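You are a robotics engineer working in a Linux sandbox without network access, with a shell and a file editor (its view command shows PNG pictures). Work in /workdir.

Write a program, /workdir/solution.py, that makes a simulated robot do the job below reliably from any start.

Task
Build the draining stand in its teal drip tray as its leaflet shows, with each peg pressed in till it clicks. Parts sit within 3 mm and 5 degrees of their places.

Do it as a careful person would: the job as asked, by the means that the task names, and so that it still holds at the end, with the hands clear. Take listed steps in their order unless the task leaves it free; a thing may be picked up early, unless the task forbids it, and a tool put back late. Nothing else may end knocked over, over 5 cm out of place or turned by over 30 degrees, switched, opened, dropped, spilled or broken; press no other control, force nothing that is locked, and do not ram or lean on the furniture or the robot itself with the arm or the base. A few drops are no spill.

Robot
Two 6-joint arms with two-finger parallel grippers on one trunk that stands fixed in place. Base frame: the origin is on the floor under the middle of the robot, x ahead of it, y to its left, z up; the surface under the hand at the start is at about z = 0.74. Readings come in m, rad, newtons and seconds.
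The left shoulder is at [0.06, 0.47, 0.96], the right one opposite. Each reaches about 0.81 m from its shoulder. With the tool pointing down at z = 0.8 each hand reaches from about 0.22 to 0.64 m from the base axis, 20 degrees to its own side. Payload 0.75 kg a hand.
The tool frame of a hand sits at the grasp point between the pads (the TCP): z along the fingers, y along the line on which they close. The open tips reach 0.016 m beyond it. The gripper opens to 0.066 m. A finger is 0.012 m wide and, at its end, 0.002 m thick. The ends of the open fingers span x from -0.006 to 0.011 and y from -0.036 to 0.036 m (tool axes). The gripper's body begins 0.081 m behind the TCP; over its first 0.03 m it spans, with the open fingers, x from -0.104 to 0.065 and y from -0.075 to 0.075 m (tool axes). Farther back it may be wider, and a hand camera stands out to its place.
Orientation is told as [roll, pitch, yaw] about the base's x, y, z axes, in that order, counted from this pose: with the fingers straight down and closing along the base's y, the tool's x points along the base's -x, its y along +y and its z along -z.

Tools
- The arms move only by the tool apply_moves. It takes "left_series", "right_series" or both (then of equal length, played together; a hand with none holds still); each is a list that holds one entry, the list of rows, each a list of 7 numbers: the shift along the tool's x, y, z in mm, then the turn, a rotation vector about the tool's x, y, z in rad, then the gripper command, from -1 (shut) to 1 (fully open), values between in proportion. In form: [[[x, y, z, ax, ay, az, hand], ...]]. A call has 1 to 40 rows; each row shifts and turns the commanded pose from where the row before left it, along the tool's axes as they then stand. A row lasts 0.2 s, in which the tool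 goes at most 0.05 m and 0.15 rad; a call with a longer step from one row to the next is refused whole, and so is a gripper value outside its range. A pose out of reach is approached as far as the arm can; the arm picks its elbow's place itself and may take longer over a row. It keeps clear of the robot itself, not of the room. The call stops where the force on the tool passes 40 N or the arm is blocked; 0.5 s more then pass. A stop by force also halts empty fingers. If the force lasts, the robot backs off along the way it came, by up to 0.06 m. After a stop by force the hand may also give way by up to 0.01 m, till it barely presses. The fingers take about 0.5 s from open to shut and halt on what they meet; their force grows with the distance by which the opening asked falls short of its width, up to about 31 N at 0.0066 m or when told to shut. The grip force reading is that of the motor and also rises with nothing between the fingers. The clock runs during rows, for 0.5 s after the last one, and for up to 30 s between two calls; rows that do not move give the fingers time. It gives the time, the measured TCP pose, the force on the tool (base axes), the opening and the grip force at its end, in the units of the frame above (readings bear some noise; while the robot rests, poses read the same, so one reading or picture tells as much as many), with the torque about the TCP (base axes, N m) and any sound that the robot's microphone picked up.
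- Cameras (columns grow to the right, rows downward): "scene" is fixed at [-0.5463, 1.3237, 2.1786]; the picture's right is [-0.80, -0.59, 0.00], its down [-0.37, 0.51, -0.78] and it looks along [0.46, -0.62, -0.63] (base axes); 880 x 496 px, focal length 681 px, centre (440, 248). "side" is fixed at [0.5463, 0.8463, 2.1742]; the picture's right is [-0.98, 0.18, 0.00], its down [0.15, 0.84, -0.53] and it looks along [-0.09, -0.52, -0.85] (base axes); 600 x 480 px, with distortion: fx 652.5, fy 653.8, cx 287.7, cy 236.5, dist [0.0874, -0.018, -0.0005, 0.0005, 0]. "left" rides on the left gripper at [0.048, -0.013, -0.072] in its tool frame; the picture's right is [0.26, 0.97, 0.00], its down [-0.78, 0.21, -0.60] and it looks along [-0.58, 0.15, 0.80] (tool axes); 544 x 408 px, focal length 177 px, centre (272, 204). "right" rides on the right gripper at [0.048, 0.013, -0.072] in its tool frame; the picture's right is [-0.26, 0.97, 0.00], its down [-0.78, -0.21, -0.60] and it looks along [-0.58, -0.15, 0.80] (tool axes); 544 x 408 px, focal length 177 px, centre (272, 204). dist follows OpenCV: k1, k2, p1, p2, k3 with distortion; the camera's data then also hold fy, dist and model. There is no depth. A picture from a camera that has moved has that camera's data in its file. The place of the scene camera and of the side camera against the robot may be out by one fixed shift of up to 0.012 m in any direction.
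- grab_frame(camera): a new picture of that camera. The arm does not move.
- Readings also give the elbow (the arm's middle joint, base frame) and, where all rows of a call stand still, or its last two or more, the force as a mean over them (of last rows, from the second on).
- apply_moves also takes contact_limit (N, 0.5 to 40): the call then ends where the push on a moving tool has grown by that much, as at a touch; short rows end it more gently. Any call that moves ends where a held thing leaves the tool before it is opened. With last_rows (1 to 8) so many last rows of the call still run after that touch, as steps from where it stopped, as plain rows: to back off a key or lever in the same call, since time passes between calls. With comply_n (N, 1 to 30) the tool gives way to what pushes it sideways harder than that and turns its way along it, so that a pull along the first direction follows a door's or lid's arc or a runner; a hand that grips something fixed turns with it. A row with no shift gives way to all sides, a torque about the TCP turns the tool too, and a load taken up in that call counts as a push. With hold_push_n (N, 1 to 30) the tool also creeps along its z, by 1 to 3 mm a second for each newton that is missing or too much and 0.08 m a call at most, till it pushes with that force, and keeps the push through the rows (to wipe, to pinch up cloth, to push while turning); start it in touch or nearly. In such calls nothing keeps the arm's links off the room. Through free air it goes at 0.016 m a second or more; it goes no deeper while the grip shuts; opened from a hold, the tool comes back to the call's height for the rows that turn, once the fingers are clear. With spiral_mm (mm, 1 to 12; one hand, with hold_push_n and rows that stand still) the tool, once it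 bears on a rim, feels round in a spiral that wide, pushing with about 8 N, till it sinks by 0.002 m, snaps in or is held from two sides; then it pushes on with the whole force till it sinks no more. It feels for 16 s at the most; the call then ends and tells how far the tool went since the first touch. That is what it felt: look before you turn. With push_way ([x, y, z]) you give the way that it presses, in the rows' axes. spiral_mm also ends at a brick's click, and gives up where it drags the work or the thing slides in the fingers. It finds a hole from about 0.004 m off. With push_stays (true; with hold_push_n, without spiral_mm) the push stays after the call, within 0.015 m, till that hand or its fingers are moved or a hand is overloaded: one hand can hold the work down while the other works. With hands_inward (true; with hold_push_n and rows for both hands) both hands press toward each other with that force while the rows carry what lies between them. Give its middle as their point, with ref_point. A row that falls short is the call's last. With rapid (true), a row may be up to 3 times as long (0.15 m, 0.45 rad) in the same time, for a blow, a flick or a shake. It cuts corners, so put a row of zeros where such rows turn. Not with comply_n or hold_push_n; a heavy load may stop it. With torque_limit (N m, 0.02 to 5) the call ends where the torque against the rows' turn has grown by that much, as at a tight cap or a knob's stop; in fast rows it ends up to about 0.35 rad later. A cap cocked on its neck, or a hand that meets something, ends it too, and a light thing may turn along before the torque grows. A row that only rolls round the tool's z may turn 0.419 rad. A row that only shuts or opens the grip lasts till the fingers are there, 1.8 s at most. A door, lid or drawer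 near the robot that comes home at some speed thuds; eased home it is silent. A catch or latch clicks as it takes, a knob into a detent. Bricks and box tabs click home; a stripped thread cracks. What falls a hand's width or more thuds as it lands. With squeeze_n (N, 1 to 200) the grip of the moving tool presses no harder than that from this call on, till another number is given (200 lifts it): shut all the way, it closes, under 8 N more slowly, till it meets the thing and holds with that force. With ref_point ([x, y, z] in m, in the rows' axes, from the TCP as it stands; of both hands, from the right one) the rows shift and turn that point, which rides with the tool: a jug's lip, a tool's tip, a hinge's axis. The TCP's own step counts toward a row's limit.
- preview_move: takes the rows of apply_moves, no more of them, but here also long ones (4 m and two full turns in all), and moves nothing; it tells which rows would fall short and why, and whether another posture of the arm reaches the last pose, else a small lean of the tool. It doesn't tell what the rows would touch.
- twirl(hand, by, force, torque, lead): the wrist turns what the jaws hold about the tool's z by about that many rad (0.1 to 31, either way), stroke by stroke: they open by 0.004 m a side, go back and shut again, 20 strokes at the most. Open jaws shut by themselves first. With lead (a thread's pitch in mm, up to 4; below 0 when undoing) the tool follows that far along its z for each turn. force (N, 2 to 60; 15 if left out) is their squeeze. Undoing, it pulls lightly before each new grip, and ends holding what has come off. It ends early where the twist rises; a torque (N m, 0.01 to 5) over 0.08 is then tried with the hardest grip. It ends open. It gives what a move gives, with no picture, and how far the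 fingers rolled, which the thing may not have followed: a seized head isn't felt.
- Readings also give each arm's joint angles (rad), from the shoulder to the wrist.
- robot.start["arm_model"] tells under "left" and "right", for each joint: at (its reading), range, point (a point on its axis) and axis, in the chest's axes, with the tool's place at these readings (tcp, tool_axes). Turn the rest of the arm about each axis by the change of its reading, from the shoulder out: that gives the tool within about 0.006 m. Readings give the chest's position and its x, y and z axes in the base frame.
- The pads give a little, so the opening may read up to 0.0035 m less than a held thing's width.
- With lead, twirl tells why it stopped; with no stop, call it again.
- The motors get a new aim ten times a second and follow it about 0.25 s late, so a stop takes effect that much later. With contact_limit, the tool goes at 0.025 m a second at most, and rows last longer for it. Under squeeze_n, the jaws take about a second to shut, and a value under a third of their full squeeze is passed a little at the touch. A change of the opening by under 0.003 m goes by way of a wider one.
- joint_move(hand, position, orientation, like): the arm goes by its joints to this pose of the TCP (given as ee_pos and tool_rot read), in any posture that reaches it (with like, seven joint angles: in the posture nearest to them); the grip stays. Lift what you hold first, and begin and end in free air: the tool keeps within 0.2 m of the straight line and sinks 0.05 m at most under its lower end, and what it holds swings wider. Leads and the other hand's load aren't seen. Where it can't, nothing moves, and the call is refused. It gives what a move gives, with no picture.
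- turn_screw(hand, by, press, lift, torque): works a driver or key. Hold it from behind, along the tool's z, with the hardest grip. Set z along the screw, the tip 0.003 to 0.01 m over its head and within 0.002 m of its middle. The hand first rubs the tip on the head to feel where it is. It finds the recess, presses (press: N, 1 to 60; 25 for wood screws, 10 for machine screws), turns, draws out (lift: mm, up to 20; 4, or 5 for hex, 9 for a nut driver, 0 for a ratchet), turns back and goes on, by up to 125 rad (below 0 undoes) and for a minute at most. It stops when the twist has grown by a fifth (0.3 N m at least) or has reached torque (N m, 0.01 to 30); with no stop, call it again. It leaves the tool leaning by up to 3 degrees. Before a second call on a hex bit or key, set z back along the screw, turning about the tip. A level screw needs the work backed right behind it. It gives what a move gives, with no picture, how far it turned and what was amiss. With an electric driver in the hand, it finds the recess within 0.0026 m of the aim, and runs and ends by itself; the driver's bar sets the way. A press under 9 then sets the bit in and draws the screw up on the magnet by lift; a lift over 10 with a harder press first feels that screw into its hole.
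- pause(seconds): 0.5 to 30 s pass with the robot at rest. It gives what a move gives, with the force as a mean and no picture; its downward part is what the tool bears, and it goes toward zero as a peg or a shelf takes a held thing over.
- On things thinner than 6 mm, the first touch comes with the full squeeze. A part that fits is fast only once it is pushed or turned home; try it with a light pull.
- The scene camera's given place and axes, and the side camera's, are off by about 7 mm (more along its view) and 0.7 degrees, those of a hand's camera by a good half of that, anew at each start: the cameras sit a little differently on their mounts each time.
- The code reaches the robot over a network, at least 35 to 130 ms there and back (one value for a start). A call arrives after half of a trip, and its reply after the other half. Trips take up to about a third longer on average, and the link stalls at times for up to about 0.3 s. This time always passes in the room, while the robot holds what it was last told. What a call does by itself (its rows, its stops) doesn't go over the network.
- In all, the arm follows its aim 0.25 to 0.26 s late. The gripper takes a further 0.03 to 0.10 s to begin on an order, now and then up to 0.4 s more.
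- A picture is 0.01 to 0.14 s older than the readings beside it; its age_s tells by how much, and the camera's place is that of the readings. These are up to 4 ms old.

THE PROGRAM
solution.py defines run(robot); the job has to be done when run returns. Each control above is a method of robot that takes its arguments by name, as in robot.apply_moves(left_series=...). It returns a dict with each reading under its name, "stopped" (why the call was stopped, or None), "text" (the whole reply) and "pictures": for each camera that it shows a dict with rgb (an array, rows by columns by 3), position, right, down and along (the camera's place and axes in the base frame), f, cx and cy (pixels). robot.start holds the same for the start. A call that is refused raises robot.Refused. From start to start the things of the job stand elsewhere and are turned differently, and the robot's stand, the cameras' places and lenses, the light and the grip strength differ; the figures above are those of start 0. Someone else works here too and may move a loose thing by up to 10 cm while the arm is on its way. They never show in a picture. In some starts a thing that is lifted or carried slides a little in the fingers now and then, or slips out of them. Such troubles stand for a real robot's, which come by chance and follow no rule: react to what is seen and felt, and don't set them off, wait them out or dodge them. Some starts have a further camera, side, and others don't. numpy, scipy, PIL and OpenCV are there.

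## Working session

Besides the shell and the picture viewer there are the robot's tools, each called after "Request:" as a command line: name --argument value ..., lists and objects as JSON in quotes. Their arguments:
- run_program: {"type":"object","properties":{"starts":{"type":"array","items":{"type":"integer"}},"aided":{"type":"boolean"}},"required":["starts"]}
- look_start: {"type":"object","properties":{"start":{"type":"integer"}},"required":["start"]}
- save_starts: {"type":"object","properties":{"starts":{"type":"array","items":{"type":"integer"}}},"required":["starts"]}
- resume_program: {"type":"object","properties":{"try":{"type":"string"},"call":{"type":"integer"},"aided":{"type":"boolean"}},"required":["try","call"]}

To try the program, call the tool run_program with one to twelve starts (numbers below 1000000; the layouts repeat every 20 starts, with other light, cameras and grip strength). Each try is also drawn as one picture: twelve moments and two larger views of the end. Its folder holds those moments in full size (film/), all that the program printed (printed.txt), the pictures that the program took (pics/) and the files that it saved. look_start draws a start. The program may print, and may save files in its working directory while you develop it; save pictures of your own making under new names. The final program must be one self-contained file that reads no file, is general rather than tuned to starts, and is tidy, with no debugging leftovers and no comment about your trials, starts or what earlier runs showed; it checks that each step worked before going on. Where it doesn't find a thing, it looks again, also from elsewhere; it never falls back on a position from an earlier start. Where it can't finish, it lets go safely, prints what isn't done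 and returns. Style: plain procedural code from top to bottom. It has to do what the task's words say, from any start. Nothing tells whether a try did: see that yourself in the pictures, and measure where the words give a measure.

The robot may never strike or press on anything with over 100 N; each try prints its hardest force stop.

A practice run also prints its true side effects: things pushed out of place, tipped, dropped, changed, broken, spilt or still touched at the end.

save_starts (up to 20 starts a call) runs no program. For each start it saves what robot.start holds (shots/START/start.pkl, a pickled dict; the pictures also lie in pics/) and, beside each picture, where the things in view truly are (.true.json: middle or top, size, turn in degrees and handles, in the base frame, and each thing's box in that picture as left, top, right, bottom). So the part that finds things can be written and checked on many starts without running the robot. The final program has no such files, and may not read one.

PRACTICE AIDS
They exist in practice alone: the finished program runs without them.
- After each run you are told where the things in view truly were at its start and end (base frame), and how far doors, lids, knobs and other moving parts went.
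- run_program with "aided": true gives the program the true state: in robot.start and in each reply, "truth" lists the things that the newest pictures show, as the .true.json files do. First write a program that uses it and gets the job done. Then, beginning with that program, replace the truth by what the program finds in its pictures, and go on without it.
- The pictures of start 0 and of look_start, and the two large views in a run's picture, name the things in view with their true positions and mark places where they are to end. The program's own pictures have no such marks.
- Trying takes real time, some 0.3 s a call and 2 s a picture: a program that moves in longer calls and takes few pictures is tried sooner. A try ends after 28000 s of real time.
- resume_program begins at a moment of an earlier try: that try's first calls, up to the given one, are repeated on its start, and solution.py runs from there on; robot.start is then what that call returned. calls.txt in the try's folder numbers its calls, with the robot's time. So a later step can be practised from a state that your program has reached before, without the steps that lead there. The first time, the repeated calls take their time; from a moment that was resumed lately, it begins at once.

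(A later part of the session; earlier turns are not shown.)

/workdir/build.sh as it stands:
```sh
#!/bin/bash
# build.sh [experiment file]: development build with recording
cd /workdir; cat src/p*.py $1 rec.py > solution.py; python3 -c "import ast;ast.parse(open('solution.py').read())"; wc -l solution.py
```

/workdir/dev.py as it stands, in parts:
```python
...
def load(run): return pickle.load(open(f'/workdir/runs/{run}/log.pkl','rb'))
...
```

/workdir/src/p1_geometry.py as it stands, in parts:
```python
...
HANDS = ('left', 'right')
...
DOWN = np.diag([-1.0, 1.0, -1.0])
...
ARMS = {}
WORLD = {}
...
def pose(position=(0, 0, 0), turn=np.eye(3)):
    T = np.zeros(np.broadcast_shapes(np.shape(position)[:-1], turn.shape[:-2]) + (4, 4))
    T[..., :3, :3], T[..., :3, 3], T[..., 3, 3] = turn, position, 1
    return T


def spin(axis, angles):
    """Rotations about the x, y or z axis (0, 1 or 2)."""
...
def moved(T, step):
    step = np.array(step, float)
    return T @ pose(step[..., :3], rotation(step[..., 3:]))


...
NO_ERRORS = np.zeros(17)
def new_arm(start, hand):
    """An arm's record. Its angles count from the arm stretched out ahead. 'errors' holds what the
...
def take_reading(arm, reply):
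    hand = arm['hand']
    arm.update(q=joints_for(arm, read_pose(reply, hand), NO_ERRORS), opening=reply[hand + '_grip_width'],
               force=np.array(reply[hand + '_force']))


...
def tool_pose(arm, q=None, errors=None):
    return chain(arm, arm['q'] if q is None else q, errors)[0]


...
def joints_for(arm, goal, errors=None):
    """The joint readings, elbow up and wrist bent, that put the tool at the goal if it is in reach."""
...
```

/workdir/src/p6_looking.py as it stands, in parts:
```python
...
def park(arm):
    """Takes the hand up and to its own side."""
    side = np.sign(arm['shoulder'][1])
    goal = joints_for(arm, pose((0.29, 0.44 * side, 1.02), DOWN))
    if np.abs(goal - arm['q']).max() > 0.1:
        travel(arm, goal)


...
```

Request:
run_program --starts '[0,1,2]'

```text
start 0: the program ran to its end; ended at 219 s after 104 calls; force stops 0; side effects: none; picture: runs/008_start0/film.png
truly, at the start (base frame, m): drip tray middle [0.436, -0.051, 0.747], turned -86.0 degrees; cross bearer middle [0.56, 0.228, 0.762], turned -18.0 degrees; cross bearer middle [0.534, 0.152, 0.762], turned 177.0 degrees; plate rail middle [0.46, 0.355, 0.761], turned 0.0 degrees; plate rail middle [0.516, 0.453, 0.753], turned 7.0 degrees; cup rail middle [0.46, 0.305, 0.761], turned 0.0 degrees; short peg middle [0.358, -0.33, 0.793], turned -97.0 degrees; short peg middle [0.352, -0.375, 0.793], turned -97.0 degrees; short peg middle [0.405, -0.335, 0.793], turned -97.0 degrees; short peg middle [0.4, -0.381, 0.793], turned -97.0 degrees; short peg middle [0.453, -0.341, 0.793], turned -97.0 degrees; short peg middle [0.448, -0.386, 0.793], turned -97.0 degrees; short peg middle [0.501, -0.346, 0.793], turned -97.0 degrees;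 short peg middle [0.495, -0.392, 0.793], turned -97.0 degrees; long peg middle [0.548, -0.352, 0.818], turned -97.0 degrees; long peg middle [0.543, -0.398, 0.818], turned -97.0 degrees
truly, at the end (base frame, m): drip tray middle [0.436, -0.051, 0.747], turned -86.0 degrees; cross bearer middle [0.56, 0.228, 0.762], turned -18.0 degrees; cross bearer middle [0.534, 0.152, 0.762], turned 177.0 degrees; plate rail middle [0.46, 0.355, 0.761], turned 0.0 degrees; plate rail middle [0.516, 0.453, 0.753], turned 7.0 degrees; cup rail middle [0.46, 0.305, 0.761], turned 0.0 degrees; short peg middle [0.358, -0.33, 0.793], turned -97.0 degrees; short peg middle [0.352, -0.375, 0.793], turned -97.0 degrees; short peg middle [0.405, -0.335, 0.793], turned -97.0 degrees; short peg middle [0.4, -0.381, 0.793], turned -97.0 degrees; short peg middle [0.453, -0.341, 0.793], turned -97.0 degrees; short peg middle [0.448, -0.386, 0.793], turned -97.0 degrees; short peg middle [0.501, -0.346, 0.793], turned -97.0 degrees; short peg middle [0.495, -0.392, 0.793], turned -97.0 degrees; long peg middle [0.548, -0.352, 0.818], turned -97.0 degrees; long peg middle [0.543, -0.398, 0.818], turned -97.0 degrees
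[51] calibration 0 [1.4 1.1 0.8 0.6 2.4 0.6 1.5 1.3 1.6 0.5 0.8 0.5 0.5 1.5 1.8 0.8 1.2 1.5 1.  0.3 0.5 1.3 1.7 0.9] [[ -0.1   0.    1.5   0.3   8.3  -5.2  -5.4  -3.7  -2.2 -20.6  11.9  -4.9  -1.2   6.8  -6.    2.5   2.1]
 [  0.1  -0.    1.4   0.5   1.5  -2.7  -2.5   4.9 -14.1  -5.4  57.5  -1.3  -0.9  -7.7  -2.7  -6.1  -4.1]] [437.4 -54.7] -86.08
[89] [ 3.  -0.8 -2.2] [-1.6  0.4 -0.5] [ 1.3 -0.1  0.2] [-1.3 -0.  -0.4]
[92] [ 0.6  0.9 -1. ] [-0.3 -0.4 -0.2] [-0.5 -0.4  0.3] [0.9 0.9 0.4]
[95] [ -2.1  -8.7 -17. ] [ 1.1 -2.2  0.5] [-1.7  0.9  0.1] [ 1.7 -1.  -1.1]
[99] [2.5 0.3 0.8] [-1.  -0.4  0. ] [ 0.5  0.  -0.2] [-1.6 -0.   0.9]
[102] [-2.6  2.   1. ] [ 2.3  0.4 -0.8] [-2.2 -0.5  0.3] [ 0.1 -0.7 -0.5]
[105] [ -4.6  -3.9 -19.8] [ 0.8  1.5 -0.3] [-2.1 -1.4  1.6] [ 1.9  1.  -1.3]
cpu 14 calls 105 pictures 40

start 1: the program ran to its end; ended at 215 s after 107 calls; force stops 0; side effects: none; picture: runs/008_start1/film.png
truly, at the start (base frame, m): drip tray middle [0.399, -0.001, 0.747], turned 93.0 degrees; cross bearer middle [0.435, 0.245, 0.762], turned 4.0 degrees; cross bearer middle [0.554, -0.019, 0.754], turned 86.0 degrees; plate rail middle [0.463, 0.456, 0.75], turned 14.0 degrees; plate rail middle [0.431, 0.295, 0.761], turned 4.0 degrees; cup rail middle [0.428, 0.345, 0.761], turned 4.0 degrees; short peg middle [0.318, -0.262, 0.793], turned -106.0 degrees; short peg middle [0.305, -0.306, 0.793], turned -106.0 degrees; short peg middle [0.364, -0.275, 0.793], turned -106.0 degrees; short peg middle [0.351, -0.32, 0.793], turned -106.0 degrees; short peg middle [0.41, -0.289, 0.793], turned -106.0 degrees; short peg middle [0.397, -0.333, 0.793], turned -106.0 degrees; short peg middle [0.456, -0.302, 0.793], turned -106.0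 degrees; short peg middle [0.444, -0.346, 0.793], turned -106.0 degrees; long peg middle [0.502, -0.316, 0.818], turned -106.0 degrees; long peg middle [0.49, -0.36, 0.818], turned -106.0 degrees
truly, at the end (base frame, m): drip tray middle [0.399, -0.001, 0.747], turned 93.0 degrees; cross bearer middle [0.435, 0.245, 0.762], turned 4.0 degrees; cross bearer middle [0.554, -0.019, 0.754], turned 86.0 degrees; plate rail middle [0.463, 0.456, 0.75], turned 14.0 degrees; plate rail middle [0.431, 0.295, 0.761], turned 4.0 degrees; cup rail middle [0.428, 0.345, 0.761], turned 4.0 degrees; short peg middle [0.318, -0.262, 0.793], turned -106.0 degrees; short peg middle [0.305, -0.306, 0.793], turned -106.0 degrees; short peg middle [0.364, -0.275, 0.793], turned -106.0 degrees; short peg middle [0.351, -0.32, 0.793], turned -106.0 degrees; short peg middle [0.41, -0.289, 0.793], turned -106.0 degrees; short peg middle [0.397, -0.333, 0.793], turned -106.0 degrees; short peg middle [0.456, -0.302, 0.793], turned -106.0 degrees; short peg middle [0.444, -0.346, 0.793], turned -106.0 degrees; long peg middle [0.502, -0.316, 0.818], turned -106.0 degrees; long peg middle [0.49, -0.36, 0.818], turned -106.0 degrees
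[51] calibration 0 [1.  0.9 0.8 1.3 0.4 1.5 1.7 1.5 2.1 1.4 1.3 1.1 0.6 0.8 1.2 0.8 1.6 1.2 0.4 1.9 1.  1.4 2.8 0.6] [[  0.2   0.9   2.5  -0.4  -2.3  17.1  -1.    3.2 -66.2 -20.6  15.3   6.9  -0.9   3.2   1.8   4.3   3. ]
 [ -0.2  -0.9   1.5   1.4   1.    5.9  -0.2   3.8 -32.   -8.4  13.8   0.5   0.1   1.2   9.2   2.2   1.7]] [401.1  -3.9] -87.55
[92] [1.4 6.  2.9] [-2.4 -1.7 -0.6] [-0.7  0.4  0.3] [ 0.8 -0.   0.2]
[95] [ 2.7  0.9 -0.4] [ 0.2 -1.4  0.4] [-0.9  0.1 -1.2] [ 0.5  0.7 -0.5]
[98] [ -2.5  -9.  -17.9] [0.6 0.4 2.2] [-0.7 -2.  -1.5] [0.6 1.  0.4]
[102] [ 0.9 -1.2 -0.8] [0.5 1.4 0.4] [-2.1 -0.4 -3.6] [ 1.8 -0.1  2.7]
[105] [ 3.8 -1.   2.3] [0.5 0.9 0.8] [-2.7  0.1 -2.1] [ 0.6 -1.5  1.3]
[108] [ -5.4  -1.7 -17.9] [ 1.1 -0.8  2.5] [ 0.2  0.8 -1.4] [-0.5  1.  -2.2]
cpu 14 calls 108 pictures 40

start 2: the program ran to its end; ended at 205 s after 104 calls; force stops 0; side effects: none; picture: runs/008_start2/film.png
truly, at the start (base frame, m): drip tray middle [0.475, -0.016, 0.747], turned -84.0 degrees; cross bearer middle [0.314, 0.073, 0.754], turned -96.0 degrees; cross bearer middle [0.455, 0.214, 0.762], turned -3.0 degrees; plate rail middle [0.505, 0.442, 0.759], turned -169.0 degrees; plate rail middle [0.46, 0.314, 0.761], turned -3.0 degrees; cup rail middle [0.462, 0.363, 0.761], turned -3.0 degrees; short peg middle [0.35, -0.279, 0.793], turned -82.0 degrees; short peg middle [0.357, -0.324, 0.793], turned -82.0 degrees; short peg middle [0.398, -0.272, 0.793], turned -82.0 degrees; short peg middle [0.405, -0.317, 0.793], turned -82.0 degrees; short peg middle [0.445, -0.265, 0.793], turned -82.0 degrees; short peg middle [0.452, -0.31, 0.793], turned -82.0 degrees; short peg middle [0.493, -0.258, 0.793], turned -82.0 degrees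; short peg middle [0.5, -0.303, 0.793], turned -82.0 degrees; long peg middle [0.54, -0.251, 0.818], turned -82.0 degrees; long peg middle [0.547, -0.296, 0.818], turned -82.0 degrees
truly, at the end (base frame, m): drip tray middle [0.475, -0.016, 0.747], turned -84.0 degrees; cross bearer middle [0.314, 0.073, 0.754], turned -96.0 degrees; cross bearer middle [0.455, 0.214, 0.762], turned -3.0 degrees; plate rail middle [0.505, 0.442, 0.759], turned -169.0 degrees; plate rail middle [0.46, 0.314, 0.761], turned -3.0 degrees; cup rail middle [0.462, 0.363, 0.761], turned -3.0 degrees; short peg middle [0.35, -0.279, 0.793], turned -82.0 degrees; short peg middle [0.357, -0.324, 0.793], turned -82.0 degrees; short peg middle [0.398, -0.272, 0.793], turned -82.0 degrees; short peg middle [0.405, -0.317, 0.793], turned -82.0 degrees; short peg middle [0.445, -0.265, 0.793], turned -82.0 degrees; short peg middle [0.452, -0.31, 0.793], turned -82.0 degrees; short peg middle [0.493, -0.258, 0.793], turned -82.0 degrees; short peg middle [0.5, -0.303, 0.793], turned -82.0 degrees; long peg middle [0.54, -0.251, 0.818], turned -82.0 degrees; long peg middle [0.547, -0.296, 0.818], turned -82.0 degrees
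[51] calibration 0 [1.6 1.  1.  0.9 0.9 0.9 1.2 0.9 1.4 0.8 1.1 1.7 1.7 1.5 0.6 1.  1.1 1.1 2.5 2.  1.5 1.6 1.2 1.4] [[  0.2  -2.3   1.    3.1   4.9  -3.7  -5.   -3.7  20.7   4.1  37.1   1.1  -2.3  -0.4   0.1   4.9   3.8]
 [ -0.2   2.3   0.4  -1.3   0.4  18.8   5.1  -9.2 -59.4  -2.4 -55.8  -2.2  -3.4   3.   -0.3   1.8   1.1]] [476.3 -16. ] -83.89
[89] [-0.7 -2.4 -0.5] [-0.8  1.1 -1.1] [0.3 0.1 1.1] [ 0.5 -0.2  0.4]
[92] [ 2.4  0.8 -0.2] [-0.6 -0.2 -0.1] [-0.6  0.8 -0.2] [ 0.1 -0.6 -0.7]
[95] [ -2.9 -10.3 -18.1] [ 0.8  0.3 -0.5] [1.2 0.7 1.6] [-1.1 -0.3 -1.4]
[99] [2.3 0.1 0.2] [-0.5  0.3 -0.9] [ 0.  -0.2  0.9] [ 0.1 -0.6 -0.4]
[102] [-0.9  1.4 -0.2] [0.2 0.9 0.5] [-0.   0.5  0.3] [-0.2 -0.3 -0. ]
[105] [ -5.   -3.5 -19.3] [ 0.1 -0.9 -2. ] [-0.6 -0.5  0.5] [0.2 0.2 0.1]
cpu 14 calls 105 pictures 40
```

```bash
cd /workdir; cat > t7.py <<'EOF'
from dev import *
np.set_printoptions(precision=1)
for run in sys.argv[1:]:
  L=load(run);a=new_arm(L[0][2],'left')
  for n,k,r in L[1:]:
    if n!='apply_moves':continue
    q0=a['q'];take_reading(a,r)
    if k['tag']=='settle':
        s=k['state']['left']
        print('want',(s['meant']-q0)*1000,'over',(a['q']-s['meant'])*1000*s['way'],'way',s['way'])
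EOF
python3 t7.py 008_start0 008_start1
```

```text
want [-898.9   25.8  -39.1  104.5 -413.5 1793.9] over [ 3.5 -8.8 -8.1 -1.6 -0.8  0.3] way [-1.  1. -1.  1. -1.  1.]
want [ 3.5  8.8 -8.1  1.6 -0.8 -0.3] over [ 4.7  0.9  1.7 -7.1 -0.8 12.6] way [ 1.  1. -1.  1. -1.  1.]
want [ -4.7  -0.9   1.7   7.1  -0.8 -12.6] over [ 1.1 -1.2 -2.2 -2.1 -5.8  6.2] way [-1. -1.  1.  1. -1. -1.]
want [ 1.1 -1.2  2.2  2.1 -5.8  6.2] over [ 0.6 -0.9 -3.5  4.8 -0.5 -2.9] way [ 1. -1.  1.  1. -1.  1.]
want [  1.1   7.4 -11.   -4.6   5.9   3. ] over [-0.7 -0.6 -0.1 -2.3 -2.5  0.4] way [ 1.  1. -1. -1.  1.  1.]
want [ 0.7  0.6 -0.1 -2.3  2.5 -0.4] over [-0.6  0.8  1.  -2.2 -2.8  0.5] way [ 1.  1. -1. -1.  1.  1.]
want [ 0.6 -0.8  1.  -2.2  2.8 -0.5] over [-0.7  0.6  2.6 -1.2  2.3  1.2] way [ 1. -1.  1. -1.  1.  1.]
want [ -0.8   6.9  54.  -11.  -63.5  16.7] over [ 3.6  2.6 -5.4  0.4 -0.  -5.5] way [-1.  1.  1. -1. -1.  1.]
want [ 3.6 -2.6  5.4  0.4 -0.   5.5] over [ 4.9 -1.1  0.3  6.8  1.2  5.8] way [ 1. -1.  1. -1. -1.  1.]
want [-4.9 -1.1 -0.3  6.8  1.2 -5.8] over [4.1 5.5 5.4 4.1 3.6 6.2] way [-1. -1.  1.  1. -1. -1.]
want [  491.1   -57.8   238.1   575.4   266.3 -1242.3] over [-3.1 -2.6  0.3 -2.9 -3.8  3.7] way [ 1. -1.  1.  1.  1. -1.]
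want [ 3.1 -2.6 -0.3  2.9  3.8  3.7] over [ 3.2  1.6  1.2 -2.3 -2.3  3.6] way [ 1. -1.  1.  1.  1. -1.]
want [-3.2  1.6 -1.2  2.3  2.3  3.6] over [1.3 2.3 3.9 0.3 4.7 3.3] way [-1.  1. -1.  1.  1. -1.]
want [ 1.3 -2.3  3.9 -0.3 -4.7  3.3] over [ 2.4 -2.5 -2.2  2.6 -5.   0.9] way [ 1. -1.  1.  1. -1. -1.]
want [ -2.7   4.7 -10.4  -3.2   0.3   2.3] over [ 3.2 -2.8 -3.5  4.4  6.3 -2. ] way [-1.  1. -1. -1. -1. -1.]
want [ 3.2  2.8 -3.5  4.4  6.3 -2. ] over [ 3.6 -0.4 -0.   2.8  0.8 -0.3] way [ 1.  1. -1.  1.  1. -1.]
want [-3.6  0.4 -0.  -2.8 -0.8 -0.3] over [-0.1  3.   6.8  0.7  5.7 -2.8] way [-1.  1. -1. -1.  1. -1.]
want [  0.3  18.1  42.3   7.1 -59.6 -20.9] over [ 2.8 -3.7  6.5  0.2  2.4 -6.3] way [-1.  1.  1.  1. -1. -1.]
want [ 2.8  3.7 -6.5 -0.2  2.4 -6.3] over [ 5.6  3.4  2.6  1.  -1.7 -2.2] way [ 1.  1. -1.  1.  1. -1.]
want [-5.6 -3.4  2.6 -1.   1.7 -2.2] over [ 5.7  0.2 -1.3  1.1  5.2  9.7] way [-1. -1.  1.  1.  1. -1.]
want [-528.4 -144.5 -115.5  130.3   -6.3  689. ] over [ 5.5  0.7 15.5 -1.8 -8.  -2.5] way [-1. -1. -1.  1. -1.  1.]
want [-360.8  170.6   63.6  -33.9 -403.3 1106.8] over [-2.5 -7.3 28.5  1.4 12.7  6.8] way [-1.  1.  1. -1. -1.  1.]
want [ -2.5   7.3 -28.5   1.4  12.7  -6.8] over [-2.1  7.5 17.2 -0.4  8.   9.6] way [-1.  1. -1. -1.  1. -1.]
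want [-2.1 -7.5 17.2 -0.4 -8.   9.6] over [-0.7 -1.8 -2.5 -1.8 -1.8 -0.5] way [-1. -1.  1. -1. -1.  1.]
want [-0.7 -1.8  2.5 -1.8 -1.8  0.5] over [ 1.2 -0.2 -0.4 -0.6 -2.2  0.8] way [-1. -1.  1. -1. -1.  1.]
want [  2.9   8.1 -14.1  -0.3   4.3  -0.8] over [-2.1  0.6  0.7 -0.7 -5.1  4.5] way [ 1.  1. -1. -1.  1.  1.]
want [ 2.1 -0.6  0.7 -0.7  5.1 -4.5] over [ 3.   0.8  5.2  3.6  7.1 -0.1] way [ 1.  1. -1. -1.  1. -1.]
want [-3.  -0.8  5.2  3.6 -7.1 -0.1] over [1.2 4.  6.1 4.4 2.4 8.3] way [-1. -1.  1.  1. -1. -1.]
want [ -0.5  10.6  50.3 -14.4 -58.6  26.5] over [1.1 3.3 1.4 1.4 3.6 2.9] way [-1.  1.  1. -1. -1.  1.]
want [ 1.1 -3.3 -1.4  1.4  3.6 -2.9] over [ 1.  -1.1  8.2  4.4  4.  10.2] way [ 1. -1. -1. -1.  1.  1.]
want [ -1.   -1.1   8.2   4.4  -4.  -10.2] over [-0.5  2.9  8.4 -3.   5.4  0.9] way [-1. -1.  1.  1. -1. -1.]
want [ 608.8 -253.2  224.3  116.1  275.2 1442.3] over [-1.9  6.2  7.   2.7 -1.9 -6.5] way [ 1. -1.  1.  1.  1.  1.]
want [ 1.9  6.2 -7.  -2.7  1.9  6.5] over [ 2.8  1.6  0.6  0.4 -1.1  1.2] way [ 1.  1. -1. -1.  1.  1.]
want [-2.8 -1.6  0.6  0.4  1.1 -1.2] over [ 1.3  0.2 12.8  0.7 11.   2.8] way [-1. -1. -1. -1.  1.  1.]
want [  1.3   0.2  12.8   0.7 -11.   -2.8] over [ 2.1  1.7 12.9  3.5 10.3  7.4] way [ 1. -1.  1. -1. -1.  1.]
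want [ -3.1   9.3 -24.6   3.9  14.3  -9.1] over [ 0.5  1.1 -1.   5.6 -2.5  7.5] way [-1.  1. -1.  1.  1. -1.]
want [ 0.5 -1.1 -1.  -5.6  2.5  7.5] over [ 3.2 -2.5 12.6 -3.   5.5 -1.7] way [-1. -1. -1. -1.  1.  1.]
want [ 3.2 -2.5 12.6 -3.  -5.5  1.7] over [-0.2  0.1  4.8  5.3  0.   5.1] way [ 1. -1.  1. -1. -1.  1.]
want [  1.2   7.7  51.6   1.2 -62.9   7.3] over [-1.6  1.   7.1 -1.4  5.2 -5. ] way [ 1.  1.  1. -1. -1.  1.]
want [ 1.6 -1.  -7.1 -1.4  5.2  5. ] over [ 1.9  0.4  4.1 -1.   5.5 -1.5] way [ 1. -1. -1. -1.  1.  1.]
want [-1.9  0.4  4.1 -1.  -5.5  1.5] over [-1.3  2.6 -3.3 -1.5 -1.7  1.6] way [-1. -1.  1. -1. -1.  1.]
```

```bash
cd /workdir; cat > t7.py <<'EOF'
from dev import *
np.set_printoptions(precision=1)
for run in sys.argv[1:]:
  L=load(run);a=new_arm(L[0][2],'left');C=tool_pose(a);prev=a['q']
  for i,(n,k,r) in enumerate(L[1:]):
    if n!='apply_moves' or 'left_series' not in k:continue
    for row in k['left_series'][0]: C=moved(C,np.array(row[:6])*(1e-3,1e-3,1e-3,1,1,1))
    q0=a['q'];take_reading(a,r);c=joints_for(a,C)
    s=k['state']['left']
    if k['tag']=='settle': print(i,'dcmd',(c-prev)*1000,'dq',(a['q']-q0)*1000,'lag',(c-a['q'])*1000,'q3',round(a['q'][2],2), r['text'][-100:] if 'reach' in r['text'] else '')
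    else: print(i,'lag',(c-a['q'])*1000,'model',(s['aim']-s['meant'])*1000,'q3',round(a['q'][2],2),[x for x in r if 'reach' in x])
    prev=c
EOF
python3 t7.py 008_start1
```

```text
1 lag [ -2.6 -11.5  -0.3  -6.    1.5   8.9] model [ -5.  -28.8  -3.    1.   -1.    6. ] q3 1.18 []
3 lag [-2.2  9.9  3.1 -0.8  0.6  6.9] model [-5.  -4.9 -2.8  1.   1.   6. ] q3 1.26 []
5 lag [ 6.1  5.9 -3.9  1.5 -1.4  5.3] model [  5.   -7.6 -18.    1.    1.    6. ] q3 0.61 []
7 lag [  1.4 -23.5   4.4   9.   -5.4 -14.6] model [  5.  -26.8  -2.2  -1.   -1.   -6. ] q3 1.43 []
9 lag [-10.4 -12.8  -1.6  17.   -8.6 -29.6] model [ -5.  -23.7  -1.   -1.   -1.   -6. ] q3 1.82 []
11 lag [  2.8   2.   -9.7  20.9 -10.5 -22.5] model [  5.   -5.9 -15.8  -1.   -1.   -6. ] q3 1.61 []
13 lag [-10.2 -11.7   1.6  23.3  -3.5 -18.4] model [ -5.  -29.2  -1.1   1.   -1.    6. ] q3 1.65 []
15 lag [-7.1 -5.1 12.4  4.7 -3.7  2.9] model [ -5.   -7.6 -17.9   1.    1.    6. ] q3 0.55 []
17 lag [  4.6 -26.7  18.6   8.8 -11.5  -0.1] model [  5.  -31.6  -1.6  -1.   -1.    6. ] q3 1.32 []
19 lag [ -1.4  -9.9 -24.1  -7.3  10.1  11. ] model [ -5.  -31.7 -18.    1.    1.    6. ] q3 0.94 []
21 lag [ 7.9  7.1  0.1 -7.9 -1.4  1.8] model [  5.  -12.8  -2.7  -1.   -1.   -6. ] q3 1.9 []
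23 lag [ 4.5  9.1 -4.4 -0.1  5.9 10.8] model [ 5.  -2.5 -1.9  1.  -1.  -6. ] q3 2.01 []
25 lag [-18.1  -7.7 -16.3  22.   11.  -29.6] model [  5.   -9.8 -17.9  -1.    1.   -6. ] q3 1.91 []
63 lag [-14.4   8.1   2.1  20.6   9.3  -7.8] model [-5.  -1.7 -1.2  1.  -1.   6. ] q3 2.05 []
65 lag [-13.2   9.7 -13.9  11.2  12.4  -6.4] model [ -5.   -3.3 -16.6   1.   -1.    6. ] q3 1.82 []
67 lag [ -3.3  15.9 -17.8   6.9   4.7  -4. ] model [ -5.   -7.3 -17.5  -1.    1.   -6. ] q3 1.03 []
69 lag [-4.8  6.1 -7.5  0.4  0.4  9. ] model [ -5.   -7.8 -17.6   1.    1.    6. ] q3 0.87 []
71 lag [  2.3 -10.5  -8.8  17.6  16.6   6.8] model [  5.  -31.2  -1.9   1.   -1.    6. ] q3 1.33 []
72 lag [  1.3 -21.8   1.4  24.4   7.7 -14.7] model [  5.  -30.5  -1.2  -1.   -1.   -6. ] q3 1.54 []
74 lag [  2.3   0.2 -12.5  16.5   6.6 -10. ] model [  5.   -6.4 -17.8  -1.    1.   -6. ] q3 0.98 []
76 lag [ -9.4  -0.3   3.4   8.8   4.2 -18.7] model [-5.  -5.3 -2.3 -1.   1.  -6. ] q3 1.15 []
77 lag [ -0.8   7.8 -10.3   7.9  -0.5  -3. ] model [ -5.   -6.4 -17.5  -1.   -1.   -6. ] q3 1.01 []
79 lag [ -9.5 -11.1   1.6   5.7   6.  -15.7] model [ -5.  -26.1  -1.5   1.   -1.   -6. ] q3 1.54 []
81 lag [-6.2  7.3 -9.8  4.6 -0.8 -7.8] model [ -5.   -6.8 -17.5   1.   -1.   -6. ] q3 1.22 []
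83 lag [ -2.5 -15.6 -12.5  18.2   9.5  -3. ] model [  5.  -30.9 -17.8   1.    1.    6. ] q3 1.17 []
84 lag [ -1.5  -8.4 -10.3  16.8   1.8 -16.8] model [  5.   -6.6 -17.8  -1.    1.   -6. ] q3 0.99 []
86 dcmd [-541.2 -156.1 -126.2  127.3   -2.   701.8] dq [-533.9 -145.2 -131.1  128.5    1.7  686.5] lag [ -8.8 -19.4  -5.4  15.6  -1.8  -1.5] q3 0.86 
87 dcmd [-356.   197.6   80.8  -45.8 -405.1 1109.3] dq [-358.3  163.3   92.1  -35.4 -416.  1113.6] lag [ -6.6  14.9 -16.7   5.2   9.1  -5.7] q3 0.96 
88 dcmd [ -2.5   7.8 -44.5   1.5  15.1 -18.7] dq [ -0.4  14.8 -45.7   1.9  20.7 -16.5] lag [ -8.6   8.  -15.5   4.8   3.5  -8. ] q3 0.91 
89 dcmd [ -2.1 -35.7  31.8  -0.4  -9.8  21.5] dq [-1.3 -5.6 14.7  1.4 -6.2  9.1] lag [ -9.4 -22.1   1.6   3.    0.    4.4] q3 0.92 
90 dcmd [-0.7 -1.8  2.4 -1.8 -1.7  0.5] dq [-1.9 -1.6  2.  -1.3  0.4  1.3] lag [ -8.3 -22.3   2.    2.4  -2.1   3.6] q3 0.93 
91 dcmd [ 12.9  36.3 -28.7  -0.1   6.   -0.8] dq [  0.8   8.7 -14.8   0.4  -0.8   3.7] lag [  3.8   5.4 -12.    1.9   4.7  -0.8] q3 0.91 
92 dcmd [  2.   -0.6   0.8  -0.6   5.1 -16.5] dq [ 5.1  0.3 -4.5 -4.2 12.2 -4.4] lag [  0.8   4.5  -6.7   5.5  -2.4 -12.9] q3 0.91 
93 dcmd [-13.1 -29.   19.5   5.5  -8.6  -0.3] dq [-4.2 -4.9 11.3  8.  -9.5 -8.4] lag [ -8.1 -19.6   1.5   3.   -1.5  -4.8] q3 0.92 
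94 dcmd [ -0.4  39.   50.5 -16.4 -58.7  38.5] dq [ -1.7  13.9  51.7 -15.9 -62.1  29.4] lag [-6.8  5.6  0.3  2.5  1.9  4.3] q3 0.97 
95 dcmd [ 11.  -31.5 -17.2   1.7   5.9  -3.1] dq [ 2.2 -2.2 -9.6 -3.   7.5  7.3] lag [  2.  -23.7  -7.3   7.2   0.3  -6.1] q3 0.96 
96 dcmd [-11.   -0.8  22.9   6.   -5.8 -22.2] dq [ -0.5  -4.   16.5   1.4  -9.3 -11.1] lag [ -8.5 -20.5  -0.9  11.8   3.9 -17.2] q3 0.98 
97 dcmd [ 613.9 -257.9  227.2  126.8  277.8 1449.3] dq [ 606.8 -259.4  231.3  118.8  273.4 1435.8] lag [ -1.4 -19.1  -5.   19.9   8.3  -3.7] q3 1.21 
98 dcmd [  2.3  29.9 -21.7  -4.8   1.6   6.7] dq [ 4.8  7.8 -7.6 -3.1  0.8  7.7] lag [ -3.9   3.1 -19.1  18.2   9.2  -4.6] q3 1.2 
99 dcmd [-13.3 -25.2  -0.    0.3   1.4  -1.2] dq [ -4.1  -1.8 -12.2  -0.3  12.1   1.6] lag [-13.  -20.2  -6.9  18.8  -1.5  -7.4] q3 1.19 
100 dcmd [ 11.6   0.1  27.8   0.8 -13.   -3. ] dq [  3.4  -1.5  25.7  -2.9 -21.3   4.6] lag [ -4.9 -18.7  -4.8  22.5   6.8 -15.1] q3 1.21 
101 dcmd [-12.6  33.6 -39.6   5.3  16.3 -20.2] dq [ -3.6  10.3 -23.6   9.4  11.7 -16.6] lag [-13.9   4.5 -20.8  18.3  11.3 -18.7] q3 1.19 
102 dcmd [ -0.  -24.8  -1.8  -7.3   2.8  19.3] dq [ -2.8   1.4 -13.6  -2.6   8.    5.8] lag [-11.2 -21.7  -9.   13.6   6.1  -5.3] q3 1.18 
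103 dcmd [13.4 -2.7 27.8 -2.8 -7.6  1.4] dq [ 3.  -2.5 17.3 -8.3 -5.5  6.8] lag [ -0.8 -21.9   1.5  19.1   4.  -10.7] q3 1.19 
104 dcmd [  2.4  31.1  53.    1.3 -63.5   7. ] dq [ -0.4   8.7  58.7   2.6 -68.1   2.3] lag [ 2.   0.6 -4.1 17.8  8.6 -6. ] q3 1.25 
105 dcmd [  0.9 -24.5 -23.1  -1.1   7.6   5. ] dq [  3.5  -1.3 -11.2  -0.4  10.7   3.5] lag [ -0.6 -22.6 -16.1  17.1   5.5  -4.6] q3 1.24 
106 dcmd [-11.7   0.4  19.3  -1.2  -7.6   1.4] dq [-0.6 -2.2  0.8  0.5 -3.8  3.1] lag [-11.7 -20.    2.4  15.4   1.8  -6.2] q3 1.24 
```

```bash
cd /workdir; cat > t8.py <<'EOF'
from dev import *
np.set_printoptions(precision=1)
Ls=[load(r) for r in ('008_start0','008_start1','008_start2')]
def test(name,step):
  D=[];E=[]
  for L in Ls:
    a=new_arm(L[0][2],'left');C=tool_pose(a);last=None
    for i,(n,k,r) in enumerate(L[1:]):
      if n!='apply_moves' or 'left_series' not in k:continue
      C=tool_pose(a,a['q']+(last if last is not None else 0)) if last is None else C
      for row in k['left_series'][0]: C=step(C,np.array(row[:6])*(1e-3,1e-3,1e-3,1,1,1))
      take_reading(a,r);c=joints_for(a,C);lg=c-a['q']
      if last is not None: (D if len(k['left_series'][0])<7 else E).append(lg-last)
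      last=lg
  print(name,np.std(D,0)*1000,np.std(E,0)*1000)
test('plain',moved)
test('turn first',lambda C,s:moved(moved(C,s*(0,0,0,1,1,1)),s*(1,1,1,0,0,0)))
for d in (2,3): test('round turn %d'%d,lambda C,s:moved(C,np.r_[s[:3],np.round(s[3:],d)]))
for d in (3,4): test('round shift %d'%d,lambda C,s:moved(C,np.r_[np.round(s[:3],d),s[3:]]))
L=Ls[1]
print(L[100][1]['left_series'],L[100][2]['text'])
EOF
python3 t8.py; sed -n 95,103p runs/008_start1/calls.txt | cut -c1-400; cat exp5.py
```

```text
plain [ 6.7 19.1 11.1  2.9  4.9  7. ] [ 7.  15.8 12.4  9.8  7.2 12.1]
turn first [16.1 33.5 25.4 12.7 13.4 23.4] [112.8 107.8 153.2 142.7 109.6 190.9]
round turn 2 [ 6.5 19.4 13.1  5.   7.4  6.6] [ 39.   78.4 136.8  66.6  79.   86.3]
round turn 3 [ 6.6 19.2 11.1  2.9  5.1  6.9] [ 7.5 16.9 14.8 13.4  8.6 16.6]
round shift 3 [ 6.8 19.  10.2  3.1  4.9  7.3] [ 9.4 17.  17.1 13.9 10.4 16.3]
round shift 4 [ 6.6 19.2 11.1  2.9  4.9  6.9] [ 7.  15.7 12.5  9.9  7.3 12. ]
[[[-4.259625648700194, -4.693348054831459, -11.233681865645107, -0.011803494579112473, -0.019712741842992567, 0.012639005340323828, 1.0], [-0.2445957637764451, -0.6588457982937834, -0.2417862158249351, 0.00013949444676303533, 9.51408523246795e-05, 0.0009176689942515283, 1.0], [-0.12259435353006998, -0.32932084108294735, -0.12088498814044613, 6.971372616311108e-05, 4.751525358541094e-05, 0.00045877399243739246, 1.0], [0.0, 0.0, 0.0, 0.0, 0.0, 0.0, 1.0]]] time_s: 204.6
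left_ee_pos: [0.5169, 0.3191, 0.9687]
left_tool_rot: [-0.014, -0.15, -0.885]
left_force: [-0.5, 1.2, -2.7]
left_ft_torque: [0.01, -0.04, 0.04]
left_grip_width: 0.0658
left_grasp_force: 0.1
left_joint angles: [0.279, 0.365, 0.0, 1.384, 0.099, 1.281, -0.632]
left_elbow: [0.2177, 0.4261, 1.2202]
right_ee_pos: [0.294, -0.4345, 1.0244]
right_tool_rot: [0.028, -0.003, 0.0]
right_force: [-0.1, 0.4, -0.6]
right_ft_torque: [-0.02, 0.0, 0.0]
right_grip_width: 0.0663
right_grasp_force: 0.1
right_joint angles: [0.127, -0.401, 0.0, 2.091, 0.028, 1.447, 0.122]
right_elbow: [-0.0019, -0.4763, 1.2593]
left joints allow a turn about the tool's z of: [2.269, -3.665]
chest position: [-0.0, -0.0001, 0.9601]
chest axes: [[1.0, 0.0, 0.0], [0.0, 1.0, 0.0], [0.0, 0.0, 1.0]]
95 195.9 s apply_moves
96 197.3 s apply_moves
97 198.7 s apply_moves
98 201.8 s apply_moves
99 203.2 s apply_moves
100 204.6 s apply_moves
101 206.0 s apply_moves
102 207.4 s apply_moves
103 208.8 s apply_moves
def run(robot):
    robot=Rec(robot)
    try: main(robot)
    finally: robot.save()
def main(robot):
    np.set_printoptions(linewidth=250,suppress=True,precision=1)
    r=robot.start;h='right'
    K=Kin(robot.start['arm_model'][h],np.array(r['chest position']))
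    r=robot.joint_move(hand='left',position=[0.35,0.4,1.0],orientation=[0,0,0])
    cp=np.array([0.45,-0.08,0.86]);cR=rot_of([0,-0.3,0.9])
    r=robot.joint_move(hand=h,position=cp.tolist(),orientation=rpy_of(cR).tolist())
    p0,Q0=cp.copy(),cR.copy()
    def go(d,n=None,**k):
        nonlocal cp,cR
        p=p0+np.array(d[:3])/1000;R=Rot.from_rotvec(np.array(d[3:])/1000).as_matrix()@Q0
        r=robot.apply_moves(right_series=[rows_between(cp,cR,p,R,1.0,n=n)],**k);cp,cR=p,R
        a,A=pose(r,h);q=K.ik(a,A,np.array(r[h+'_joint angles'])[K.idx])
        return np.r_[a-p0,Rot.from_matrix(A@Q0.T).as_rotvec(),q-K.ik(p0,Q0,q)]*1000
    for ax,st in((0,.4),(2,-.4),(5,2.)):
        e=np.eye(6)[ax]*st
        go(-e*50);go(0*e,n=5)
        O=np.array([go(e*i) for i in range(24)]);O-=O[0]
        print('axis',ax);print(O.T)
    for n in (1,8):
      O=[]
      for i in range(8):
        go([0,0,25,0,0,0]);O.append(go([0]*6,n=n))
      print('repeat',n);print(np.array(O).T)
```

```bash
cd /workdir; cat runs/006_start103/printed.txt | cut -c1-200
```

```text
axis 0
[[  0.    0.1   0.9   1.5   1.6   1.8   2.    2.3   3.2   3.4   3.5   4.8   4.9   5.    5.5   5.7   6.    6.4   6.9   7.5   7.7   8.6   8.7   9. ]
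 [  0.    0.   -1.   -0.5  -0.5  -0.4  -0.3  -0.5  -0.4  -0.4  -0.4  -0.3  -0.3  -0.3  -0.3  -0.2   0.   -0.3  -0.8  -0.3  -0.2  -1.2  -1.1  -1. ]
 [  0.    0.   -0.5  -0.1   0.    0.    0.    0.    0.    0.    0.1   0.4   0.4   0.5  -0.3  -0.2   0.1  -0.1  -0.1  -0.6  -0.5  -1.3  -1.2  -1. ]
 [  0.    0.   -1.6  -1.6  -1.6   0.   -1.6  -1.6  -1.6  -1.6  -1.6  -1.6  -1.6  -1.6  -1.6  -1.6  -1.6  -1.6  -0.   -1.6  -1.6  -1.6  -1.6  -1.6]
 [  0.    0.    1.3   1.3   1.3   0.    1.2   1.2   1.2   1.2   1.2   1.2   1.2   1.2   1.2   1.2   1.2   1.2  -0.    1.2   1.2   1.2   1.2   1.2]
 [  0.    0.   -1.   -1.   -1.    0.   -0.   -0.   -0.   -0.   -0.   -0.   -0.   -0.    1.    1.    1.    1.    1.   -0.   -0.   -0.   -0.   -0. ]
 [  0.   -0.1  -2.5  -2.7  -2.8  -3.1  -3.2  -3.9  -5.   -5.3  -5.5  -7.2  -7.3  -7.4  -8.2  -8.4  -8.5  -9.5 -11.  -10.9 -11.1 -13.8 -13.8 -14. ]
 [  0.    0.2   1.6   3.4   3.5   3.2   4.9   5.1   7.4   7.8   7.9  10.6  10.9  11.   13.3  13.8  14.5  15.1  14.1  18.3  18.9  19.9  20.2  20.8]
 [  0.   -0.4  -1.4  -6.3  -6.8  -5.7  -9.3  -9.7 -13.8 -14.6 -15.2 -21.2 -21.7 -22.2 -23.5 -24.9 -27.2 -27.5 -25.2 -31.6 -32.9 -31.9 -32.8 -34.7]
 [  0.    0.    0.2   0.1   0.1   1.    0.6   0.8   1.1   1.2   1.2   1.7   1.7   1.8   2.4   2.5   2.4   2.8   3.8   2.9   2.9   4.    3.9   4. ]
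 [  0.    0.2   1.9   4.9   5.3   2.7   6.5   6.7   8.6   9.    9.4  12.9  13.1  13.5  12.6  13.4  15.1  14.8  11.7  15.7  16.5  14.6  15.2  16.4]
 [  0.   -0.2  -1.6  -1.6  -1.7  -3.6  -3.3  -4.1  -5.4  -5.7  -5.8  -7.6  -7.8  -7.9 -10.1 -10.2 -10.3 -11.5 -13.7 -12.  -12.1 -15.4 -15.4 -15.6]]
axis 2
[[  0.   -0.2  -0.2  -0.3  -0.4  -0.5  -0.5  -0.4  -0.7  -0.8  -0.8  -0.8  -0.7  -0.7  -0.9  -0.9  -0.9  -0.9  -0.7  -0.5  -0.6  -0.4  -0.6  -0.5]
 [  0.    0.    0.   -0.1  -0.1  -0.3  -0.2   0.   -0.1  -0.1   0.    0.    0.3   0.4   0.4   0.2   0.2   0.2   0.5   0.7   0.8   1.    1.    1. ]
 [  0.   -0.2  -0.1  -1.2  -1.5  -2.7  -2.9  -3.1  -3.3  -3.4  -4.   -4.4  -4.5  -4.9  -5.5  -7.2  -7.3  -7.4  -7.6  -7.7  -7.8  -8.2  -8.3  -9.2]
 [  0.   -0.8   0.   -0.8  -0.8  -1.2  -2.7  -1.2  -1.2  -1.2  -1.2  -1.2  -1.2  -1.2  -1.2  -2.7  -2.7  -2.7  -1.2  -2.3  -1.2  -0.8  -0.8  -3.1]
 [  0.    0.6   0.    0.6   0.6   3.4   4.6   3.4   3.4   3.4   3.4   3.4   3.4   3.4   3.4   4.6   4.6   4.6   3.4   1.9   3.4   0.6   0.6   2.5]
 [  0.    0.    0.    0.    0.    0.6   0.6   0.6   0.6   0.6   0.6   0.6   0.6   0.6   0.6   0.6   0.6   0.6   0.6   0.    0.6   0.    0.    0. ]
 [  0.    0.3   0.3   0.3   0.5  -0.4  -0.1  -0.1   0.2   0.3   0.5   0.5   0.8   0.9   1.2   1.    1.    1.    1.1   1.9   1.4   2.1   2.4   2.4]
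 [  0.    0.4  -0.3   1.4   1.6   4.    5.5   5.5   4.9   4.8   5.9   6.5   7.6   8.4   8.8  12.   12.2  12.3  12.7  13.6  13.9  14.2  14.   17.1]
 [  0.   -0.1   0.9   1.7   2.4   2.1  -0.4   0.9   2.7   3.2   3.4   3.8   2.3   2.2   3.6   3.7   3.8   3.9   4.3   3.1   2.9   4.2   5.1   2. ]
 [  0.   -0.3  -0.1  -0.2  -0.2   2.4   1.9   2.3   2.3   2.2   2.2   2.3   2.1   2.1   2.1   1.9   1.9   1.9   2.3  -0.6   2.2  -0.2  -0.3  -0.9]
 [  0.    0.7  -0.6  -2.1  -3.   -2.8   0.1  -3.1  -4.3  -4.8  -6.1  -7.   -6.6  -7.4  -9.2 -10.5 -10.7 -11.  -13.8 -13.8 -13.6 -17.5 -18.1 -15.3]
 [  0.    0.5   0.3   0.3   0.5  -2.2  -1.6  -1.8  -1.6  -1.4  -1.3  -1.4  -1.   -0.9  -0.7  -0.8  -0.9  -0.9  -1.1   1.7  -0.8   1.5   1.8   2.2]]
axis 5
[[  0.    0.1  -0.6  -0.5  -0.4  -0.3  -0.2   0.4   0.5   0.5   0.6   0.6  -0.7  -0.6  -0.5  -0.4  -0.3  -0.7  -0.6  -0.2  -0.1  -0.1   0.    0.1]
 [  0.    0.   -0.8  -0.8  -0.8  -0.7  -0.7   0.2   0.2   0.1   0.1   0.1  -0.4  -0.4  -0.3  -0.3  -0.3  -0.8  -0.8   0.   -0.1  -0.1  -0.1  -0.1]
 [  0.    0.1  -0.4  -0.3  -0.1   0.    0.1   0.8   0.8   0.9   0.9   1.    0.6   0.7   0.8   0.9   1.    0.9   1.    1.4   1.5   1.5   1.6   1.6]
 [  0.    0.   -5.4  -5.4  -6.6  -6.6  -6.6  -2.   -1.2  -1.2  -1.2  -1.2  -2.3  -2.3  -2.3  -2.3  -2.3  -6.   -6.   -2.   -2.   -2.   -0.5  -2.3]
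 [  0.    0.    2.9   2.9   1.4   1.4   1.4  -2.5  -3.1  -3.1  -3.1  -3.1   3.6   3.7   3.7   3.7   3.7   3.8   3.8   0.8   0.8   0.8  -0.4  -2.8]
 [  0.   -2.    8.7   8.7   8.2   8.2   8.2  18.2  18.2  18.2  18.2  18.2  30.5  28.5  28.5  28.5  28.5  39.   39.   40.   40.   40.   40.   48.2]
 [  0.    0.1  -0.6  -0.7  -0.   -0.   -0.2  -1.1  -1.3  -1.4  -1.6  -1.6  -3.3  -3.3  -3.3  -3.4  -3.6  -3.9  -4.   -3.8  -4.1  -4.1  -4.4  -4.3]
 [  0.    0.    0.8   0.8   0.6   0.9   0.9   0.3   0.   -0.4  -0.1  -0.3  -0.4  -0.3  -0.    0.    0.1  -0.1  -0.   -0.5  -0.7  -0.7  -1.6  -1.5]
 [  0.   -0.4  -1.1  -1.6  -1.9  -2.8  -3.3  -3.5  -2.8  -2.5  -2.9  -3.   -2.4  -2.8  -3.7  -4.2  -4.7  -4.6  -5.1  -4.6  -4.7  -4.7  -3.   -3.3]
 [  0.   -0.7   0.7   0.8  -2.1  -2.1  -2.1   2.9   3.2   3.3   3.3   3.3  13.1  12.3  12.3  12.3  12.4  12.8  12.8  14.4  14.5  14.5  15.1  14.3]
 [  0.    0.3   6.5   6.9   7.2   7.8   8.2   3.7   2.2   2.3   2.5   2.7   8.6   8.9   9.5  10.   10.4  13.7  14.1   9.3   9.6   9.6   6.8   6.9]
 [  0.    2.5  -9.7  -9.8  -7.3  -7.2  -7.4 -21.2 -21.6 -21.8 -21.9 -21.9 -40.6 -38.2 -38.1 -38.2 -38.4 -49.6 -49.7 -51.5 -51.9 -51.9 -52.6 -60.6]]
repeat 1
[[ -2.1  -1.9  -2.9  -2.3  -2.3  -1.8  -2.2  -1.7]
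 [ -2.5  -1.7  -2.4  -2.1  -1.9  -1.5  -1.9  -1.4]
 [ -6.3  -5.9  -5.9  -5.8  -6.2  -6.   -6.1  -5.7]
 [-14.7 -15.1 -13.7 -12.9 -13.7 -12.9 -12.9 -12.9]
 [  5.5   8.3   8.4   7.8   8.4   7.8   7.8   7.8]
 [  4.6   1.1   1.4   1.4   1.4   0.4   0.4   0.4]
 [  1.4   2.    2.    1.5   1.9   1.8   1.8   1.8]
 [  6.4   9.1   4.9   6.2   7.8   9.    7.3   9. ]
 [  8.4   1.5   9.5   6.9   5.3   2.6   6.    1.5]
 [ -7.3  -6.9  -5.3  -5.   -5.3  -5.5  -5.4  -5.5]
 [ -0.6   5.7   1.2   1.5   2.4   2.9   1.2   4. ]
 [ -0.1   4.2   2.9   2.3   2.9   3.9   3.8   4. ]]
repeat 8
[[ -1.7  -1.5  -1.4  -1.4  -1.   -1.1  -0.8  -0.8]
 [ -1.3  -1.2  -1.2  -1.3  -0.9  -0.8  -0.6  -0.6]
 [ -7.   -6.9  -6.1  -6.6  -6.7  -7.   -6.6  -6.3]
 [-13.7 -12.9 -13.7 -13.7 -13.7 -12.9 -12.9 -13.1]
 [  8.4   7.8   8.5   8.5   8.5   7.8   7.8   9.2]
 [  0.4   0.4  -1.6  -1.6  -1.6  -1.6  -1.6  -1.3]
 [  2.    1.8   1.9   1.8   1.8   2.    1.9   1.6]
 [ 11.6  11.6  11.2  11.7  13.6  13.6  14.1  14.3]
 [  1.2   1.1  -1.2  -0.3  -3.5  -2.   -4.5  -6.1]
 [ -5.7  -5.4  -6.5  -6.4  -6.5  -6.3  -6.3  -5.2]
 [  2.6   1.8   5.5   4.    5.3   2.9   4.8   7.4]
 [  4.2   3.9   6.7   6.5   6.6   6.6   6.6   5.5]]
```

```bash
cd /workdir; cat > e2.py <<'EOF'


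def reading_of(arm, q):
    s = -1 if arm['hand'] == 'left' else 1
    return [s * q[0], q[1] + 1.3753, 0, q[2] + 0.195, s * q[3], q[4], s * q[5]]


def jm(arm, aim):
    T = tool_pose(arm, aim, NO_ERRORS)
    r = WORLD['robot'].joint_move(hand=arm['hand'], position=T[:3, 3].tolist(), orientation=Rotation.from_matrix(T[:3, :3] @ DOWN).as_euler('xyz').tolist(), like=[float(x) for x in reading_of(arm, aim)])
    take_reading(arm, r)
    return r


def run(robot):
    WORLD.update(robot=robot, chance=np.random.default_rng(1), things=[])
    ARMS.update({hand: new_arm(robot.start, hand) for hand in HANDS})
    park(ARMS['left'])
    arm = ARMS['right']
    q0 = joints_for(arm, pose((0.42, -0.06, 0.80), spin(2, 0.9) @ spin(1, -0.3) @ DOWN))
    r = jm(arm, q0); print(r['text'][:300])
    for j in range(6):
        out = []
        for d in (-30, -20, 0, 2, 4, 6, 8, 4, 0, -4, -8, -12, -16, -20, -24, -28):
            r = jm(arm, q0 + np.eye(6)[j] * d / 1000); out.append(np.r_[d, (arm['q'] - q0) * 1000, r['time_s']])
        print('joint', j); print(np.array(out).T[[0, j + 1, (j + 1) % 6 + 1]], out[-1][-1] - out[-2][-1])
    print(r['text'])
EOF
./build.sh e2.py
```

```text
907 solution.py
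```

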